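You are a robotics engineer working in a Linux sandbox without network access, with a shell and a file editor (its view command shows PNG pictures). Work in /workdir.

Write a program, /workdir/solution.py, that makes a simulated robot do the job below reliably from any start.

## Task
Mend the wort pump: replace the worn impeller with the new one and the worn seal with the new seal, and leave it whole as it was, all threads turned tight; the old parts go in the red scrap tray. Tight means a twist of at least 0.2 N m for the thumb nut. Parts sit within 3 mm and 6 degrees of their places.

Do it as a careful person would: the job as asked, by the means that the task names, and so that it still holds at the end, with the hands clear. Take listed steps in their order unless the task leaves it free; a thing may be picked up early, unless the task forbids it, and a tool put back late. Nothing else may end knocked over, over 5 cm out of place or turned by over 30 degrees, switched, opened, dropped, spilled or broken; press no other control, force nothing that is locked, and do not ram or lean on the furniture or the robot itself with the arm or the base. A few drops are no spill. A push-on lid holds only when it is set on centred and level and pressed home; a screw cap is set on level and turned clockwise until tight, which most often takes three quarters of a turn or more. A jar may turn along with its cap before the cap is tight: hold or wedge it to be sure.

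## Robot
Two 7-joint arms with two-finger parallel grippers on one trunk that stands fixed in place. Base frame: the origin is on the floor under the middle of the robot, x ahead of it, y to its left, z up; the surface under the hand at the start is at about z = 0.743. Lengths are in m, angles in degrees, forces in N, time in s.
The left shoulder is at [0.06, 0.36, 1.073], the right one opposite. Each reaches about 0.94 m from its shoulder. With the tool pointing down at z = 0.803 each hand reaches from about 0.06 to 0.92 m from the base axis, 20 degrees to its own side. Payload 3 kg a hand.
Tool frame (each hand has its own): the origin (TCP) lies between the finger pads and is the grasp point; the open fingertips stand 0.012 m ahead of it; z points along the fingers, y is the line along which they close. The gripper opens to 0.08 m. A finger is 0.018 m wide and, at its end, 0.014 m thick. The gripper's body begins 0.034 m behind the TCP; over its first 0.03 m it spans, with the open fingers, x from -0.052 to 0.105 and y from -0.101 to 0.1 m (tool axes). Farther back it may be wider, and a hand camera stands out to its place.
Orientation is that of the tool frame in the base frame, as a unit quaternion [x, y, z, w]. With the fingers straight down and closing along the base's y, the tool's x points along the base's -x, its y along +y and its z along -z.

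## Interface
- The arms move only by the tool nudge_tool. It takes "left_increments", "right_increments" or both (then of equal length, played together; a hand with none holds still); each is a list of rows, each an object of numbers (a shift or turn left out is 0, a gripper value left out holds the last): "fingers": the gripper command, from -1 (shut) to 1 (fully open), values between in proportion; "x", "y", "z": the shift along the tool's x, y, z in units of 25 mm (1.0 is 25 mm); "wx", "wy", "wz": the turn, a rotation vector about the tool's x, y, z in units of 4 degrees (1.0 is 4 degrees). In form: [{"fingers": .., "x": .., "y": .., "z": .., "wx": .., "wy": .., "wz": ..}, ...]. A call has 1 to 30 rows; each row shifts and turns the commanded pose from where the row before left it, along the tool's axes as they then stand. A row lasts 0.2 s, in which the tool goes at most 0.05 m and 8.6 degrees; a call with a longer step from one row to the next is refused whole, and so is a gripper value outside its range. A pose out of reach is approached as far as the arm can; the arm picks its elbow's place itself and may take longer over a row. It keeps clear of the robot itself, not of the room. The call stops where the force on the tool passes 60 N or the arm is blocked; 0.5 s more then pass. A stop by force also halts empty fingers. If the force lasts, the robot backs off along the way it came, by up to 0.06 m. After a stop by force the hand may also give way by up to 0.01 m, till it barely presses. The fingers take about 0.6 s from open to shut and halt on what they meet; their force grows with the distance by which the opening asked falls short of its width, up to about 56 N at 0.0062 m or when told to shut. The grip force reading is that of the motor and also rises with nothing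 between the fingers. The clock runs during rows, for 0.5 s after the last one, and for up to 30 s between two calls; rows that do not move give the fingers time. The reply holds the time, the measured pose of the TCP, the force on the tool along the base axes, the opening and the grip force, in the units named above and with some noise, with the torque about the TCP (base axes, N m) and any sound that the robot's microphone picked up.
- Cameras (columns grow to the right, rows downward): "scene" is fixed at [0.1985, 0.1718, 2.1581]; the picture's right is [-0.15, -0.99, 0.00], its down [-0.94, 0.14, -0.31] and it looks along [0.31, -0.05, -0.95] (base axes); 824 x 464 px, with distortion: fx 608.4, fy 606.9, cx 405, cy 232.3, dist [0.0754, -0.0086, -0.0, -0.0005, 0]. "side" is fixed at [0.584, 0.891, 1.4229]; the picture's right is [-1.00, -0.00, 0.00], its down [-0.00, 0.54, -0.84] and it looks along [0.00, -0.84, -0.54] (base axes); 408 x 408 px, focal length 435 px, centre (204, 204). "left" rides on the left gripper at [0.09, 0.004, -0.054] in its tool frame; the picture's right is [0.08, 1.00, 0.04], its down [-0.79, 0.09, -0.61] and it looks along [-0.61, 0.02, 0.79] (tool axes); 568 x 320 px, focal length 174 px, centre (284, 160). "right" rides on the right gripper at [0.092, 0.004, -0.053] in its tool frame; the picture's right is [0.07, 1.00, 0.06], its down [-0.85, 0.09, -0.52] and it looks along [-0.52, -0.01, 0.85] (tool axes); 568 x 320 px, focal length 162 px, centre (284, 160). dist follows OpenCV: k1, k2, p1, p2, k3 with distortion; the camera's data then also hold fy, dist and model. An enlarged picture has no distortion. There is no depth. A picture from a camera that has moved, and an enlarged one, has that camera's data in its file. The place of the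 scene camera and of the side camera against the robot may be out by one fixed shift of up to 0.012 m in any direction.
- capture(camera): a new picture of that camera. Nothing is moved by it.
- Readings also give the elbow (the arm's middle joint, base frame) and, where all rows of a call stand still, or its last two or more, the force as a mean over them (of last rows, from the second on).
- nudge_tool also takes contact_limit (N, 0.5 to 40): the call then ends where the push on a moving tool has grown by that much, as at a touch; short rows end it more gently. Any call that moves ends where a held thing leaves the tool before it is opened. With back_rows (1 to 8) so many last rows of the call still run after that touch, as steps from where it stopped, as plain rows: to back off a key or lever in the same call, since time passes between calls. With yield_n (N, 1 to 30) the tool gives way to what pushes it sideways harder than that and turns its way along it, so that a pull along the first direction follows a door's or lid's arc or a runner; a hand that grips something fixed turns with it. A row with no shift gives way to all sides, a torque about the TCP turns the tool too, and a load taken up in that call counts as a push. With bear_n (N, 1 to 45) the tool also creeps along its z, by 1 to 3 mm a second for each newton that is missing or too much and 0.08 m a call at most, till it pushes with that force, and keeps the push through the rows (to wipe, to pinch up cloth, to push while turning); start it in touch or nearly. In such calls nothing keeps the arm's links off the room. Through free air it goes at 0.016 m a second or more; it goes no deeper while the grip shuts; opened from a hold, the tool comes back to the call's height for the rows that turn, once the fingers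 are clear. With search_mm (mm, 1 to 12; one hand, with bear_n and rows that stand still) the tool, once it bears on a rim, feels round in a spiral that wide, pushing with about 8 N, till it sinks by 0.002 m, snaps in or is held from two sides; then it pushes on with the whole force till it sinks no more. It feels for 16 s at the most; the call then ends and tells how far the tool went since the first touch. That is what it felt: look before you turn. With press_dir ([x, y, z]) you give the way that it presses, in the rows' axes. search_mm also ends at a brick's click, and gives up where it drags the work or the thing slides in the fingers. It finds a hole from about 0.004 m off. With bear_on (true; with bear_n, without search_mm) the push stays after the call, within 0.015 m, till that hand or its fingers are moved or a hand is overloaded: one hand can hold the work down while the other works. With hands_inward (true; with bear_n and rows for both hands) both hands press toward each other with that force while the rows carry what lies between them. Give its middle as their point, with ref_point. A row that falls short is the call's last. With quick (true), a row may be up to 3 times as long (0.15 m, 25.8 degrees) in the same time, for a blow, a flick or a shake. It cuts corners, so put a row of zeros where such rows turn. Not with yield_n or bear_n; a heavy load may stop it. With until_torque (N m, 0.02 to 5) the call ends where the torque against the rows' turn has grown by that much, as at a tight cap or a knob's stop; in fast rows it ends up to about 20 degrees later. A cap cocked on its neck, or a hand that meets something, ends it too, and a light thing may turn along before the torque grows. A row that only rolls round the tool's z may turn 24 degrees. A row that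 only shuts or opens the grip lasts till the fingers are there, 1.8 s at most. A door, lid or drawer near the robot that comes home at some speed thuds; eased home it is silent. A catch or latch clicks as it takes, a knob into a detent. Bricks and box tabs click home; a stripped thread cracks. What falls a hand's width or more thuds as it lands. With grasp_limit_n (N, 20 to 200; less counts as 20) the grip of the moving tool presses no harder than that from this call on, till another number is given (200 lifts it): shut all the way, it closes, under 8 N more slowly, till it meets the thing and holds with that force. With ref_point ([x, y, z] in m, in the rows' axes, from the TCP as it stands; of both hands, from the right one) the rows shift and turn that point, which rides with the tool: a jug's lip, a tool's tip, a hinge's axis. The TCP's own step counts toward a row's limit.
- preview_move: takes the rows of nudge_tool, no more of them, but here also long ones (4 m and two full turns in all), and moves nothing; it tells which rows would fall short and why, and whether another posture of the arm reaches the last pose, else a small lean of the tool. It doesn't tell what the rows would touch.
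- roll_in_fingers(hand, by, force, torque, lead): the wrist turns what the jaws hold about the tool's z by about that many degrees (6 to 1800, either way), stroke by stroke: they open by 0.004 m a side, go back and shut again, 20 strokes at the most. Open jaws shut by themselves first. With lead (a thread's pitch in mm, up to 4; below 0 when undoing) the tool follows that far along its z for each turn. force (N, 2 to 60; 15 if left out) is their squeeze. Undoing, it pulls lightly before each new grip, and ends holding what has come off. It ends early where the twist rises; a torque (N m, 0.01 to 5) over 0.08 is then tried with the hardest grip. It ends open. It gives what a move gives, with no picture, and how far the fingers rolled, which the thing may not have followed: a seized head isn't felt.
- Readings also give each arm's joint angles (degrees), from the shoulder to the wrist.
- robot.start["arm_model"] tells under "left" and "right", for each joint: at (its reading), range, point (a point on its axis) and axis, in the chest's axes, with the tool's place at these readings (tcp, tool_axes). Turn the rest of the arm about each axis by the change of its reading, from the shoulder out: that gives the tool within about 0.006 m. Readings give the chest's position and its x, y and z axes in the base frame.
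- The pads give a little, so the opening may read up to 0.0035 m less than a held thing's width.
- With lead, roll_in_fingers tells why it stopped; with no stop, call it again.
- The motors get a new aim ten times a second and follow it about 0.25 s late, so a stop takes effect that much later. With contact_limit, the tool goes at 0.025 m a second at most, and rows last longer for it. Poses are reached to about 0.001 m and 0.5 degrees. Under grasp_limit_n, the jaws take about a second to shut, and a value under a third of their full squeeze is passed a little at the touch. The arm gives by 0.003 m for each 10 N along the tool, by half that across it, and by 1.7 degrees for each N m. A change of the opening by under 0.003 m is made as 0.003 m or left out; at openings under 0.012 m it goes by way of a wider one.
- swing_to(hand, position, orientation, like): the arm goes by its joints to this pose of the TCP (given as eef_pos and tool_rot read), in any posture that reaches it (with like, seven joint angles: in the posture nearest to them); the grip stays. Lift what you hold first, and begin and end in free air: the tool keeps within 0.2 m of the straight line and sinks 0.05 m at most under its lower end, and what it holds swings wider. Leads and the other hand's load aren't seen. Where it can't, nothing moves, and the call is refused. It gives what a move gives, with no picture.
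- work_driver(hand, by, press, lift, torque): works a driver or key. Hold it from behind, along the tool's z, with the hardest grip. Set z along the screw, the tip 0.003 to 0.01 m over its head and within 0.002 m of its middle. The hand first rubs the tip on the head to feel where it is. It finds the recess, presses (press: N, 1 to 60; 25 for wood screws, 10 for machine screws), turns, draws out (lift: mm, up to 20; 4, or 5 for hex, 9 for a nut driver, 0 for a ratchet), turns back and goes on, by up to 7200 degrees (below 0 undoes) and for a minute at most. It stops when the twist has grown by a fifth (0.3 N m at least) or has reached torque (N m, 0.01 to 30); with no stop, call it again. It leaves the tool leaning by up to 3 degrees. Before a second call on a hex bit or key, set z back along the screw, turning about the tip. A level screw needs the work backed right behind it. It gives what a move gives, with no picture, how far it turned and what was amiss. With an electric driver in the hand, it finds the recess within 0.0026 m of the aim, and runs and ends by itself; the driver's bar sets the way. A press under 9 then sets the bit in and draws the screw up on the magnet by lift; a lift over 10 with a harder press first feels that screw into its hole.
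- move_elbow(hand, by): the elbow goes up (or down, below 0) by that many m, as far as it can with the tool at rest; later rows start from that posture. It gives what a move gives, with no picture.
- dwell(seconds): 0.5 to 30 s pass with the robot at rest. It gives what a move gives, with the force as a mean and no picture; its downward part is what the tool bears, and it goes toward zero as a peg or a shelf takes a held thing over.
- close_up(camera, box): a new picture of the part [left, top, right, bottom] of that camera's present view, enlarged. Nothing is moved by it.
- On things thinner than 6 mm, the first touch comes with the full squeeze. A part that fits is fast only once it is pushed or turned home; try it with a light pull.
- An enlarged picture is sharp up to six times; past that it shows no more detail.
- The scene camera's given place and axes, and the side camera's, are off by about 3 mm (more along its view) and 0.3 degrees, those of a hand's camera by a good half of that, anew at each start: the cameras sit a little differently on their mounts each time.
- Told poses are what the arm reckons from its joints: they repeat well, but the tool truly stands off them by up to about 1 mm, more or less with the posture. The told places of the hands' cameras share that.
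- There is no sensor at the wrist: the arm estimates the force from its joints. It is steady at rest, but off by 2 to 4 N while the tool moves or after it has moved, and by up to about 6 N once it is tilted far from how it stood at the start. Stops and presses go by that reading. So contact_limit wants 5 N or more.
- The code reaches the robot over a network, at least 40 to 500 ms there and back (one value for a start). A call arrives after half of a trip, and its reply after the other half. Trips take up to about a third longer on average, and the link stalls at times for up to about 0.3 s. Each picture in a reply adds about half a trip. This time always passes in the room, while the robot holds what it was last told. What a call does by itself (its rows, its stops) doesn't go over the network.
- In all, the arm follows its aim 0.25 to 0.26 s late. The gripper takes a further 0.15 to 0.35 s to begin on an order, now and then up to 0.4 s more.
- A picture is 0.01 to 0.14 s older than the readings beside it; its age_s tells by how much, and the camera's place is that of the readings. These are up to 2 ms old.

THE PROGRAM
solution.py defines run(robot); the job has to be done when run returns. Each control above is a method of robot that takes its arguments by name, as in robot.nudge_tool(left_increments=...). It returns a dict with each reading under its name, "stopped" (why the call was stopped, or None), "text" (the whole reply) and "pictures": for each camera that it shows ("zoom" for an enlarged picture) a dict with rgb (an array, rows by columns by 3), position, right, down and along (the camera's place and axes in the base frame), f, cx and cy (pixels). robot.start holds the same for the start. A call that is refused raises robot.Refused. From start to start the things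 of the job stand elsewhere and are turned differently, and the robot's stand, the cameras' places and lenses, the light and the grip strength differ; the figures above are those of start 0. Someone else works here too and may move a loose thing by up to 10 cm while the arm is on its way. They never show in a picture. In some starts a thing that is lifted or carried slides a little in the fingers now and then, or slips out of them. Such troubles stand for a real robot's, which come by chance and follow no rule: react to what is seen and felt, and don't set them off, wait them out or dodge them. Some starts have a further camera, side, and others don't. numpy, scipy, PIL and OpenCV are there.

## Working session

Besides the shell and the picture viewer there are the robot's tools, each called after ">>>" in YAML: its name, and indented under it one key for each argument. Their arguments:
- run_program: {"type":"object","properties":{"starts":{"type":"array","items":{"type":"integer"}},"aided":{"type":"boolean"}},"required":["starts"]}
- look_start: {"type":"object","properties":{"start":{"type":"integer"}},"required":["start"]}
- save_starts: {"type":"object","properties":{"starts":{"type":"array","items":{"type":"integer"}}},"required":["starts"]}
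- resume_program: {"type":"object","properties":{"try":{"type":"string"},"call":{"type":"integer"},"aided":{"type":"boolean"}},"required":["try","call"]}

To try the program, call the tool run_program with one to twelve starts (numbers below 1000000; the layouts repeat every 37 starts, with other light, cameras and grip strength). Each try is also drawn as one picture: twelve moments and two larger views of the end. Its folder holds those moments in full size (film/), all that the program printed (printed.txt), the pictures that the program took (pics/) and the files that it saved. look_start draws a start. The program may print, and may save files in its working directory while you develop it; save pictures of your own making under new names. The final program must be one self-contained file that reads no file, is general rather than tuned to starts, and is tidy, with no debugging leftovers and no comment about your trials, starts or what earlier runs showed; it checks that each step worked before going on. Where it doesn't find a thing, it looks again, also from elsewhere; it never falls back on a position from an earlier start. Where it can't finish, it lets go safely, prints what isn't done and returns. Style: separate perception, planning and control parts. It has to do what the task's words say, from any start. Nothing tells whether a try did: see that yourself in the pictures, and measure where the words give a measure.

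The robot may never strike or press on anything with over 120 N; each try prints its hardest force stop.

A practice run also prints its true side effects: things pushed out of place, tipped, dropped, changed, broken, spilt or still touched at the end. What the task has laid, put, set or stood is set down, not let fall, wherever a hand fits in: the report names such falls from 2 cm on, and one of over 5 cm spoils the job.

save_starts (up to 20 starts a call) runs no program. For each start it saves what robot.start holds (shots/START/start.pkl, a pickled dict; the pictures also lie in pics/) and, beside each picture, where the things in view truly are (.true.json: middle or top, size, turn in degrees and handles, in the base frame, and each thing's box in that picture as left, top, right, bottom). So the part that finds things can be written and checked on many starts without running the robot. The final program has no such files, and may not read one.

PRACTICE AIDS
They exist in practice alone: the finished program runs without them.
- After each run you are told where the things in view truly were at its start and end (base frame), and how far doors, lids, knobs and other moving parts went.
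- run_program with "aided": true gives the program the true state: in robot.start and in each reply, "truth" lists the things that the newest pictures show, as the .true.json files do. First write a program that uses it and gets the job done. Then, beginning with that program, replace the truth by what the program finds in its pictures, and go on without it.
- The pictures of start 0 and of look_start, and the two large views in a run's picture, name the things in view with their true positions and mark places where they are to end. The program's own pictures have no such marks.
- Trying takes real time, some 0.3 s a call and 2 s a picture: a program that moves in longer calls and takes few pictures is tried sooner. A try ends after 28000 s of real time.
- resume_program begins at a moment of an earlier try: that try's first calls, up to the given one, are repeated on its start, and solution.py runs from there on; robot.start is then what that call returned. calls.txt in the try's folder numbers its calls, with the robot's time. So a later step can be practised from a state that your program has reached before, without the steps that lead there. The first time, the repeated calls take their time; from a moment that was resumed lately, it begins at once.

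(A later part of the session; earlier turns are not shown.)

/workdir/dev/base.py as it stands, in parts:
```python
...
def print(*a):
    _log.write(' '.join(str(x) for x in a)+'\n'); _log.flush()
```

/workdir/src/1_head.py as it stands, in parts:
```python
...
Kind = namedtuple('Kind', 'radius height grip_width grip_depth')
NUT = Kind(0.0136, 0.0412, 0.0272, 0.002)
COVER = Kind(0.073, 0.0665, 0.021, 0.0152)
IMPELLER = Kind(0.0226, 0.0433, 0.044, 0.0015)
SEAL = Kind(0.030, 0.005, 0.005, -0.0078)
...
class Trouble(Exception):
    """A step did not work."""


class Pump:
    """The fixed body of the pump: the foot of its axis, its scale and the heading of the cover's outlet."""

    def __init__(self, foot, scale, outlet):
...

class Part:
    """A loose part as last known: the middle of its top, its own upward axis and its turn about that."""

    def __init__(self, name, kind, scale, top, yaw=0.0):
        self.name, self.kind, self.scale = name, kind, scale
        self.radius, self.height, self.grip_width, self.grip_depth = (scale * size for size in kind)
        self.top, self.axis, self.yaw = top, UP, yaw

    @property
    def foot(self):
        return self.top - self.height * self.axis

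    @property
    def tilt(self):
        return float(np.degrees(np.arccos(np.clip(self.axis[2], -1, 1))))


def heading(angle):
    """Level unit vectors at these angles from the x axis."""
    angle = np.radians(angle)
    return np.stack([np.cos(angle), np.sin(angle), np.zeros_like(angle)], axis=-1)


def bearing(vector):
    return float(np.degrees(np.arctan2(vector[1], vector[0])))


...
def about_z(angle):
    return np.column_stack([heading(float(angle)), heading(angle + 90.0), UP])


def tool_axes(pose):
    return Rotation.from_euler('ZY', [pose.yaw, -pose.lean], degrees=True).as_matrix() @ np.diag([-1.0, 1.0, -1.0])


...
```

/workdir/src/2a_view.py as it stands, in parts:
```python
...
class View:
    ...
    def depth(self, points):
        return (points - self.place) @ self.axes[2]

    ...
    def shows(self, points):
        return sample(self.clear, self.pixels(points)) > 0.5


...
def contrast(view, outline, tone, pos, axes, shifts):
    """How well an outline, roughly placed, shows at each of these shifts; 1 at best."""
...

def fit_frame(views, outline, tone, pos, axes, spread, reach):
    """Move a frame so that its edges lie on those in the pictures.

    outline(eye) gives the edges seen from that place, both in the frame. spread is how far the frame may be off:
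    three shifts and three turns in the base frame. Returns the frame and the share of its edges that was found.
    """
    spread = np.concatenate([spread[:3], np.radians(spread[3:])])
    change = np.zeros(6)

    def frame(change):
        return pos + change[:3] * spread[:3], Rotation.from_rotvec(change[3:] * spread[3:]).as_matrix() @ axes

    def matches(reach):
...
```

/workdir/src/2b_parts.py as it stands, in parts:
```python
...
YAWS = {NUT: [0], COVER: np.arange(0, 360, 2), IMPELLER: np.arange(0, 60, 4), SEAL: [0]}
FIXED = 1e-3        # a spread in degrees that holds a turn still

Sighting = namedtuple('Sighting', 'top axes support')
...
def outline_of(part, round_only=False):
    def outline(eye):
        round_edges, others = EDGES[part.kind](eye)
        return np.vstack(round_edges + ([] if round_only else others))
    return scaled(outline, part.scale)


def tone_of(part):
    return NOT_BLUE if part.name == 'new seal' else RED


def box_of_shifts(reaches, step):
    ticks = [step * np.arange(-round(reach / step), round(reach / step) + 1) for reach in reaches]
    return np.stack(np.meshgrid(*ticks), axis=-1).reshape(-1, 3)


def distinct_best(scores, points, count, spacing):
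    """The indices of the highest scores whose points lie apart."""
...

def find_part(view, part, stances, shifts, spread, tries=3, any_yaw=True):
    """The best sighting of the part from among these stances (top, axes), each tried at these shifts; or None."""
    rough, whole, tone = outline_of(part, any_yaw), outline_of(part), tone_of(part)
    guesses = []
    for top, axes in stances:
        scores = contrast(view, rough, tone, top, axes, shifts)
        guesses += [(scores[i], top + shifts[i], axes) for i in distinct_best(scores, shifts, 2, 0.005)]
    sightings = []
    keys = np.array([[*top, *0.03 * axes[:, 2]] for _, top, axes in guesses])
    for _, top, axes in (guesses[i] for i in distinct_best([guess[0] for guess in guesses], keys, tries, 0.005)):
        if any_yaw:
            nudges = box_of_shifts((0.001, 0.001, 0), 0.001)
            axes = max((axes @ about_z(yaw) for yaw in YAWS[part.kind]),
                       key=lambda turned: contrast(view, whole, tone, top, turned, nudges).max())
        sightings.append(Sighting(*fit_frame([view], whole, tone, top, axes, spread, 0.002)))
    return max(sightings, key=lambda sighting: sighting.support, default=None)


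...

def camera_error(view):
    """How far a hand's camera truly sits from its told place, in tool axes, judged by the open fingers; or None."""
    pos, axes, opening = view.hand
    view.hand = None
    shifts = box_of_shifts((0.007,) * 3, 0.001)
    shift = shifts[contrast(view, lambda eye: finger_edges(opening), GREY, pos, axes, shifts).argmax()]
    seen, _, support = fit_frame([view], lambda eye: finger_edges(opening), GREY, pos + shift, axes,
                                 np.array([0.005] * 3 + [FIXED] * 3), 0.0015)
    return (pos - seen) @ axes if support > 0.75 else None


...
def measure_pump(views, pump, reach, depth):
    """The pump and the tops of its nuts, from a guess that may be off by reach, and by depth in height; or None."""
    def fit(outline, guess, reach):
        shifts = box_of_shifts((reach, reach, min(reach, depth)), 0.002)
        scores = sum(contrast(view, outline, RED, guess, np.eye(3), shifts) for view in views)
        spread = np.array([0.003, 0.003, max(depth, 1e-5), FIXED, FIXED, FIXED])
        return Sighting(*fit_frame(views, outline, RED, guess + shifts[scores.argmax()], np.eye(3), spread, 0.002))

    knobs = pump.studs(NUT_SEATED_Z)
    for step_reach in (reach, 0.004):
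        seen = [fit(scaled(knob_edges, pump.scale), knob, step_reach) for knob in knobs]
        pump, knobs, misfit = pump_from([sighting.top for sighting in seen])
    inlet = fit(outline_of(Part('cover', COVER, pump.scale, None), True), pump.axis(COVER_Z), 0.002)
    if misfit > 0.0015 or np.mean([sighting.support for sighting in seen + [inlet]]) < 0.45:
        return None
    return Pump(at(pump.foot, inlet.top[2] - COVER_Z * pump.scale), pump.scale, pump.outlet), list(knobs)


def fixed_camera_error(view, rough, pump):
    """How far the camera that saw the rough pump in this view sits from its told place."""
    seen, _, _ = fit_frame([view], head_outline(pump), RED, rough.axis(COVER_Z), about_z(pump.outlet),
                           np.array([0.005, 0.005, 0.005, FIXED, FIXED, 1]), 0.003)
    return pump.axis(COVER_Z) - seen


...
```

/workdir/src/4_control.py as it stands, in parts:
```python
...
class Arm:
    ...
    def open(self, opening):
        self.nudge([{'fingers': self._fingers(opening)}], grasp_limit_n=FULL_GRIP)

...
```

View /workdir/view/a.png

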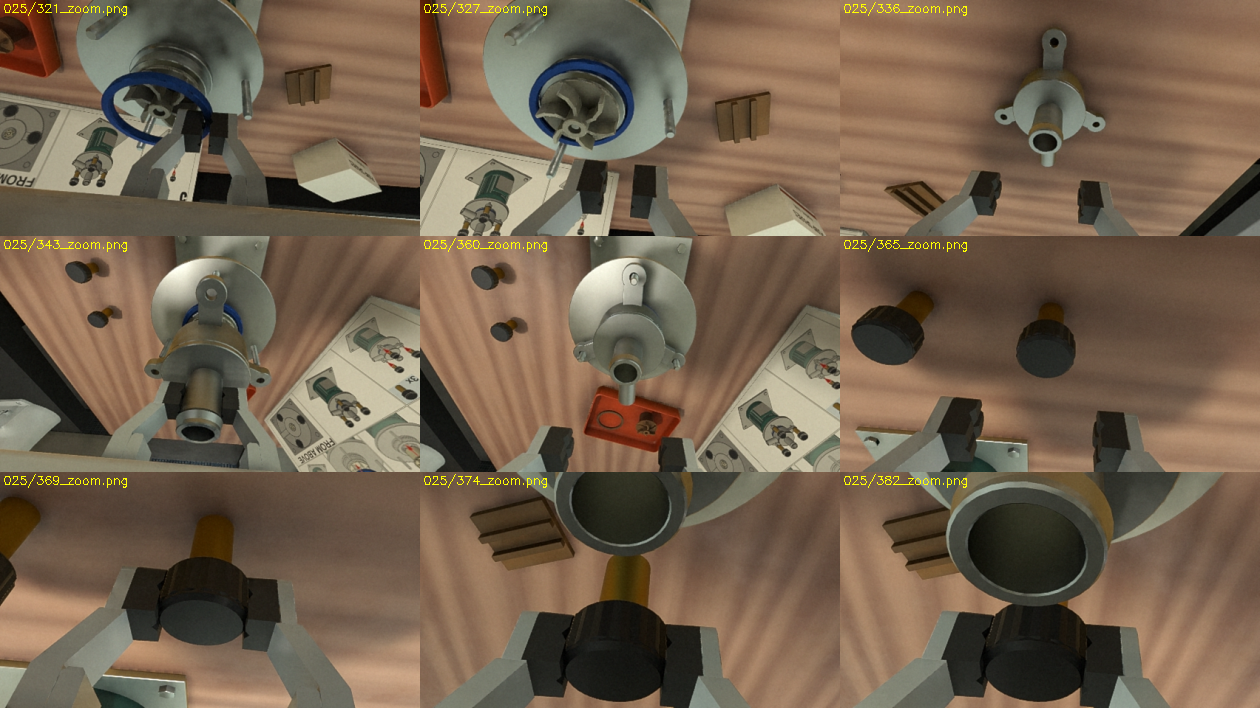

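```bash
cd /workdir && grep -v '^$' runs/024_start0/printed.txt | sed 's/   */ /g' | cut -c1-120 | grep '^\[' | tail -28; ls runs/024_start0
```

```text
calls.txt
film
film.png
log.txt
pics
printed.txt
solution.py
```

```bash
cd /workdir && grep '^\[' runs/024_start0/log.txt | sed 's/   */ /g' | cut -c1-110 | tail -24; echo; grep '^\[' runs/025_start0/log.txt | sed 's/   */ /g' | cut -c1-110 | tail -22
```

```text
[in err=[ 0.2 -0.5 5.4]] t=446.2 p=[0.6803 0.1686 0.9515] e=[ 0.16 0.16 -89.11] F=[-3.4, 3.1, 11.1] T=[-0.23, 
[in err=[ 0.1 -0.6 5.3]] t=447.4 p=[0.6802 0.1685 0.9484] e=[ 0.33 0.16 -89.11] F=[-3.4, 0.6, 10.1] T=[-0.03, 
[in err=[ 0.1 -0.6 8.3]] t=448.6 p=[0.6802 0.1685 0.9484] e=[ 0.16 0.16 -89.11] F=[-4.4, 1.3, 13.7] T=[0.01, 0
[in err=[ 0.1 -0.9 9.6]] t=449.8 p=[0.6802 0.1682 0.9467] e=[ 0.16 0.16 -89.11] F=[-5.7, 2.7, 17.4] T=[-0.08, 
[in err=[-0. -0.9 11.9]] t=451.1 p=[0.6801 0.1682 0.946 ] e=[ 0.16 0.16 -89.11] F=[-6.5, 3.4, 20.8] T=[-0.04, 
[in err=[ 0.2 -0.7 12.2]] t=452.3 p=[0.6803 0.1684 0.9433] e=[ 0.16 0.16 -89.11] F=[-8.1, 1.3, 21.7] T=[0.11, 
[in err=[ 0.2 -0.7 12.3]] t=453.5 p=[0.6803 0.1684 0.9404] e=[ 0.16 0.16 -89.11] F=[-9.3, 1.8, 21.9] T=[-0.06,
[in err=[ 0.1 -0.8 12.7]] t=454.7 p=[0.6802 0.1683 0.9378] e=[ 0.16 0.16 -89.11] F=[-9.4, 0.8, 20.7] T=[0.16, 
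[in err=[ 0.1 -0.8 12.2]] t=455.9 p=[0.6802 0.1683 0.9343] e=[ 0.16 0.16 -89.11] F=[-8.3, 0.7, 21.1] T=[0.16, 
[in err=[ 0.1 -0.7 12.2]] t=457.1 p=[0.6802 0.1684 0.9313] e=[ 0.16 0.32 -89.11] F=[-7.6, 3.3, 23.1] T=[0.08, 
[in err=[ 0.1 -0.8 11.9]] t=458.2 p=[0.6802 0.1683 0.928 ] e=[ 0.16 0.16 -89.11] F=[-8.0, 4.2, 23.6] T=[0.01, 
[in err=[-0.1 -0.9 12. ]] t=459.4 p=[0.68 0.1682 0.9251] e=[ 0.16 0.16 -89.11] F=[-8.2, 3.8, 22.1] T=[0.01, 0.
[in err=[ 0.2 -0.7 11.8]] t=460.6 p=[0.6803 0.1684 0.9219] e=[ 0.16 0.16 -89.11] F=[-7.0, 2.9, 23.3] T=[0.07, 
[in err=[ 0.2 -0.8 11.6]] t=461.8 p=[0.6803 0.1683 0.9187] e=[ 0.33 0.16 -89.11] F=[-8.5, 2.1, 22.5] T=[0.16, 
[in err=[ 0.1 -0.7 12.3]] t=463.0 p=[0.6802 0.1684 0.9164] e=[ 0.33 0.16 -89.11] F=[-8.1, 2.5, 22.2] T=[0.24, 
[in err=[ 0.3 -0.8 12.1]] t=464.2 p=[0.6804 0.1683 0.9132] e=[ 0.16 0.16 -89.11] F=[-8.1, 3.6, 22.5] T=[0.07, 
[in err=[ 0.2 -0.8 12.1]] t=465.4 p=[0.6803 0.1683 0.9102] e=[ 0.16 0.16 -89.11] F=[-7.9, 3.4, 23.0] T=[0.06, 
[in err=[-0. -0.8 11.9]] t=466.6 p=[0.6801 0.1683 0.907 ] e=[ 0.24 0.08 -89.11] F=[-9.0, 2.3, 24.4] T=[-0.06, 
[in err=[-0. -0.7 14.9]] t=467.7 p=[0.6801 0.1684 0.907 ] e=[ 0.16 -0. -89.11] F=[-10.8, 2.8, 28.6] T=[-0.08, 
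[in err=[ 0.1 -0.6 17.8]] t=468.9 p=[0.6802 0.1685 0.9069] e=[ 0.08 -0.08 -89.03] F=[-11.1, 4.4, 31.7] T=[-0.1
[in err=[ 0.2 -0.6 20.4]] t=470.1 p=[0.6803 0.1685 0.9065] e=[ 0.32 -0.17 -88.87] F=[-15.8, 4.4, 42.2] T=[0.22
[in err=[ 0.2 -0.6 22.9]] t=471.3 p=[0.6803 0.1685 0.906 ] e=[ 0.32 -0.33 -88.87] F=[-18.7, 4.3, 42.2] T=[-0.2
[in err=[ 0.4 -0.8 25.7]] t=472.5 p=[0.6805 0.1683 0.9058] e=[ -0. -0.16 -89.03] F=[-13.8, 3.5, 48.5] T=[0.2, 
[]

[press err=[-0. 0.3 12. ]] t=503.2 p=[0.6799 0.1696 0.907 ] e=[ -0. -0.32 -89.19] F=[-7.8, 2.6, 22.6] T=[-0.26
[cover err=[ 0.1 0.2 -0.2]] t=515.1 p=[0.5817 0.5601 0.7968] e=[-0.11 -0.11 0. ] F=[-1.7, 0.7, -0.4] T=[-0.1, 
[over err=[-0.5 -0.1 -0.2]] t=521.7 p=[0.6794 0.1691 0.9748] e=[ 0.16 -0.32 -89.84] F=[-0.6, 1.2, -2.6] T=[-0.
[in err=[-0.1 0.9 -0.3]] t=523.1 p=[0.6798 0.1701 0.9707] e=[ 0.16 -0.32 -89.84] F=[-0.5, 0.8, -0.9] T=[0.07, 
[in err=[0.1 0.7 0.2]] t=524.2 p=[0.68 0.1699 0.9672] e=[ 0.16 -0.32 -89.84] F=[-0.1, 1.3, -1.7] T=[-0.05, 0.0
[in err=[ 0.4 0.6 -0.1]] t=525.4 p=[0.6803 0.1698 0.9629] e=[ 0.16 -0.32 -89.84] F=[0.1, 1.5, -0.1] T=[-0.06, 
[in err=[ 0.3 0. -0.2]] t=526.6 p=[0.6802 0.1692 0.9588] e=[ 0.08 0.24 -89.84] F=[-2.3, 0.8, -1.3] T=[-0.12, -
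[in err=[0.4 0. 0.4]] t=527.8 p=[0.6803 0.1692 0.9554] e=[ 0.08 0.24 -89.84] F=[0.3, 0.6, -1.3] T=[-0.1, 0.14,
[in err=[ 0.4 -0.1 0. ]] t=529.0 p=[0.6803 0.1691 0.951 ] e=[ 0.08 0.24 -89.84] F=[-1.3, 2.3, -1.6] T=[-0.25, 
[in err=[ 0.5 -0.3 0.3]] t=530.2 p=[0.6804 0.1689 0.9473] e=[ 0.16 0.16 -89.84] F=[-1.2, 1.1, -0.5] T=[-0.15, 
[in err=[0.5 0. 0.7]] t=531.3 p=[0.6804 0.1692 0.9437] e=[ 0.08 0.24 -89.84] F=[-0.7, 0.5, -1.4] T=[-0.08, -0.
[in err=[0.4 0. 3.6]] t=532.5 p=[0.6803 0.1692 0.9426] e=[ 0.16 -0. -89.84] F=[1.0, 2.2, 3.1] T=[-0.21, -0.27,
[in err=[0.6 0. 7.5]] t=533.7 p=[0.6805 0.1692 0.9425] e=[ -0. -0.16 -89.84] F=[-1.5, 3.2, 10.8] T=[-0.23, -0.
[in err=[ 0.7 0. 11.5]] t=534.9 p=[0.6806 0.1692 0.9425] e=[ -0. -0.16 -89.84] F=[-3.5, 3.8, 17.9] T=[-0.2, 0.
[nut err=[0.3 0.5 0.3]] t=548.2 p=[0.4704 0.2606 0.7827] e=[-0.34 0. 0. ] F=[-1.6, 0.7, 0.4] T=[0.05, -0.12, 0
[over err=[0.2 0. 0.7]] t=555.1 p=[0.6795 0.2232 0.9578] e=[ 0.16 0. 89.84] F=[-0.3, 0.4, 0.9] T=[0.09, -0.09,
[in err=[0.4 0.1 0.2]] t=556.5 p=[0.6797 0.2233 0.9543] e=[ 0.16 0. 89.84] F=[-0.7, 2.0, 1.2] T=[-0.03, -0.05,
[in err=[0.5 0.2 0.1]] t=557.7 p=[0.6798 0.2234 0.9512] e=[ 0.16 0. 89.84] F=[-0.7, 1.1, 0.6] T=[0.05, -0.05, 
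[in err=[0.5 0. 0.2]] t=558.9 p=[0.6798 0.2232 0.9483] e=[ 0.16 0. 89.84] F=[-0.6, 1.4, 1.5] T=[-0.12, 0.0, 0.
[in err=[0.2 0.3 0.2]] t=560.1 p=[0.6795 0.2235 0.9453] e=[ 0.16 0. 89.84] F=[-1.0, 2.5, 1.0] T=[-0.13, 0.1, 0
[in err=[-0.2 0.6 1.9]] t=561.3 p=[0.6791 0.2238 0.944 ] e=[ 0.16 0. 89.84] F=[-6.5, 2.5, 4.2] T=[-0.14, 0.08,
[in err=[-0.2 0.6 4.9]] t=562.5 p=[0.6791 0.2238 0.944 ] e=[ 0.16 0. 89.84] F=[-7.1, 3.2, 8.7] T=[-0.1, 0.14, 
```

```bash
cd /workdir && python3 - <<'E'
import re
def sub(f,a,b):
    s=open(f).read(); assert s.count(a)==1,(f,a,s.count(a)); open(f,'w').write(s.replace(a,b))
def between(f,a,b,new):
    s=open(f).read(); i=s.index(a); j=s.index(b,i) if b else len(s); open(f,'w').write(s[:i]+new+s[j:])
open('dev/ed.py','w').write('''def sub(f,a,b):
    f='/workdir/'+f; s=open(f).read(); assert s.count(a)==1,(f,a,s.count(a)); open(f,'w').write(s.replace(a,b))
def between(f,a,b,new):
    f='/workdir/'+f; s=open(f).read(); assert s.count(a)==1,(f,a,s.count(a)); i=s.index(a); j=s.index(b,i+1) if b else len(s); open(f,'w').write(s[:i]+new+s[j:])
H,V,P,L,C,J,K='src/1_head.py','src/2a_view.py','src/2b_parts.py','src/3_plan.py','src/4_control.py','src/5_handling.py','src/6_job.py'
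''')
H='src/1_head.py'
sub(H,"COVER = Kind(0.073, 0.0665, 0.021, 0.0152)","COVER = Kind(0.073, 0.0665, 0.023, 0.0152)")
sub(H,"NUT = Kind(0.0136, 0.0412, 0.0272, 0.002)","NUT = Kind(0.0136, 0.0412, 0.026, 0.002)")
sub(H,'''    """A step did not work."""
''','''    """A step did not work."""


class Slipped(Trouble):
    """The part in the hand has left it."""
''')
between(H,'class Part:','def heading','''class Part:
    """A loose part as last known: the middle of its top, and its own axes, of which the last points up when it stands."""

    def __init__(self, name, kind, scale, top=None, yaw=0.0, fitted=False):
        self.name, self.kind, self.scale = name, kind, scale
        self.radius, self.height, self.grip_width, self.grip_depth = (scale * size for size in kind)
        self.top, self.axes, self.fitted = top, about_z(yaw), fitted

    foot = property(lambda self: self.top - self.height * self.axes[:, 2])
    middle = property(lambda self: (self.top + self.foot) / 2)
    yaw = property(lambda self: bearing(self.axes[:, 0]))
    tilt = property(lambda self: np.degrees(np.arccos(np.clip(self.axes[2, 2], -1, 1))))


''')
sub(H,'''def tool_axes(pose):''','''def about(axis, angle):
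    return Rotation.from_rotvec(angle * axis, degrees=True).as_matrix()


def tool_axes(pose):''')
V='src/2a_view.py'
sub(V,"def fit_frame(views, outline, tone, pos, axes, spread, reach):","def fit_frame(views, outline, tone, pos, axes, spread, reach, basis=np.eye(3)):")
sub(V,"three shifts and three turns in the base frame. Returns","three shifts and three turns, along the basis. Returns")
sub(V,"""        return pos + change[:3] * spread[:3], Rotation.from_rotvec(change[3:] * spread[3:]).as_matrix() @ axes""",
"""        shift, turn = (change * spread).reshape(2, 3) @ basis.T
        return pos + shift, Rotation.from_rotvec(turn).as_matrix() @ axes""")
P='src/2b_parts.py'
between(P,'def find_part(','def camera_error','''def find_part(view, part, stances, shifts, spread, basis=np.eye(3), any_yaw=True):
    """Sightings of the part from among these stances (top, axes), each tried at these shifts; the best first."""
    rough, whole, tone = outline_of(part, any_yaw), outline_of(part), tone_of(part)
    guesses = []
    for top, axes in stances:
        scores = contrast(view, rough, tone, top, axes, shifts)
        guesses += [(scores[i], top + shifts[i], axes) for i in distinct_best(scores, shifts, 2, 0.005)]
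    sightings = []
    keys = np.array([[*top, *0.03 * axes[:, 2]] for _, top, axes in guesses])
    for _, top, axes in (guesses[i] for i in distinct_best([guess[0] for guess in guesses], keys, 4, 0.005)):
        if any_yaw:
            nudges = box_of_shifts((0.001, 0.001, 0), 0.001)
            axes = max((axes @ about_z(yaw) for yaw in YAWS[part.kind]),
                       key=lambda turned: contrast(view, whole, tone, top, turned, nudges).max())
        sightings.append(Sighting(*fit_frame([view], whole, tone, top, axes, spread, 0.002, basis)))
    return sorted(sightings, key=lambda sighting: -sighting.support)


def find_upright(view, part, top, reach):
    """Sightings of the part standing with its top at this height, within reach of this point."""
    tile = min(reach, max(0.03, view.depth(top) / 20))
    middles = top + box_of_shifts((reach - tile / 2, reach - tile / 2, 0), 2 * tile)
    stances = [(middle, np.eye(3)) for middle in middles if view.shows(middle + box_of_shifts((tile, tile, 0), tile)).any()]
    return find_part(view, part, stances, box_of_shifts((tile, tile, 0), 0.0015), (0.003, 0.003, 0, 0, 0, 3))


def find_ring(view, part, top):
    """Sightings of a seal that lies near this point, level or aslant."""
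    slants = [np.eye(3)] + [about(way, tilt) for way in heading(np.arange(0, 360, 30)) for tilt in (12, 24)]
    return find_part(view, part, [(top, axes) for axes in slants], box_of_shifts((0.024, 0.024, 0.009), 0.003),
                     (0.004, 0.004, 0.004, 10, 10, 0), any_yaw=False)


def find_held(view, part, top, axes):
    """Sightings of a part between the fingers, where it may have slid or swung from this place."""
    pos, tool, _ = view.hand
    swings = [about(tool[:, 1], angle) for angle in range(-30, 31, 6)]
    spread = (0.003, 0.003, 0.003, 8, 8, 0) if part.kind is SEAL else (0.003, 0.0003, 0.003, 0, 5, 2)
    return find_part(view, part, [(pos + swing @ (top - pos), swing @ axes) for swing in swings],
                     box_of_shifts((0.009, 0, 0.009), 0.001) @ tool.T, spread, tool, any_yaw=False)


''')
s=open(P).read()
s=s.replace("FIXED = 1e-3        # a spread in degrees that holds a turn still\n","").replace("np.array([0.005] * 3 + [FIXED] * 3)","(0.005, 0.005, 0.005, 0, 0, 0)")
s=s.replace("np.array([0.003, 0.003, max(depth, 1e-5), FIXED, FIXED, FIXED])","(0.003, 0.003, depth, 0, 0, 0)").replace("np.array([0.005, 0.005, 0.005, FIXED, FIXED, 1])","(0.005, 0.005, 0.005, 0, 0, 1)")
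s=s.replace("Part('cover', COVER, pump.scale, None)","Part('cover', COVER, pump.scale)")
assert 'FIXED' not in s; open(P,'w').write(s)
E
python3 - <<'E'
exec(open('/workdir/dev/dims.py').read())
import inspect
print([l for l in open('/workdir/dev/dims.py').read().split('\n') if 'def old' in l or 'json' in l])
E
grep -n "worn seal\|zoom" runs/024_start0/log.txt | head; ls runs/02[0-3]_start0/pics/*zoom.png | tr '\n' ' '; cat runs/024_start0/pics/258_left.true.json 2>/dev/null | head -c 600; ls runs/024_start0/pics
```

```text
['def old(f):', "    d=json.load(open(f+'.json')); d['rgb']=cv2.imread(f+'.png')[:,:,::-1]; return View(d)"]
1:      worn seal [0.693, 0.155, 0.892] [0.063, 0.063, 0.005] -83.0 20 [0.874, 0.91]
3:      worn seal [0.644, -0.118, 0.75] [0.063, 0.063, 0.005] -83.0 0 [0.748, 0.753]
runs/020_start0/pics/219_zoom.png runs/020_start0/pics/230_zoom.png runs/020_start0/pics/241_zoom.png runs/020_start0/pics/249_zoom.png runs/020_start0/pics/257_zoom.png runs/020_start0/pics/268_zoom.png runs/020_start0/pics/279_zoom.png runs/020_start0/pics/287_zoom.png runs/020_start0/pics/295_zoom.png runs/020_start0/pics/306_zoom.png runs/021_start0/pics/260_zoom.png runs/021_start0/pics/264_zoom.png runs/021_start0/pics/268_zoom.png runs/022_start0/pics/260_zoom.png runs/022_start0/pics/264_zoom.png runs/022_start0/pics/268_zoom.png runs/022_start0/pics/299_zoom.png runs/022_start0/pics/303_zoom.png runs/022_start0/pics/307_zoom.png runs/022_start0/pics/338_zoom.png runs/022_start0/pics/342_zoom.png runs/022_start0/pics/346_zoom.png runs/022_start0/pics/377_zoom.png runs/022_start0/pics/381_zoom.png runs/022_start0/pics/385_zoom.png runs/023_start0/pics/262_zoom.png runs/023_start0/pics/266_zoom.png runs/023_start0/pics/270_zoom.png 246_side.json
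246_side.png
258_left.json
258_left.png
273_left.json
273_left.png
274_zoom.json
274_zoom.png
278_left.json
278_left.png
279_zoom.json
279_zoom.png
280_zoom.json
280_zoom.png
```

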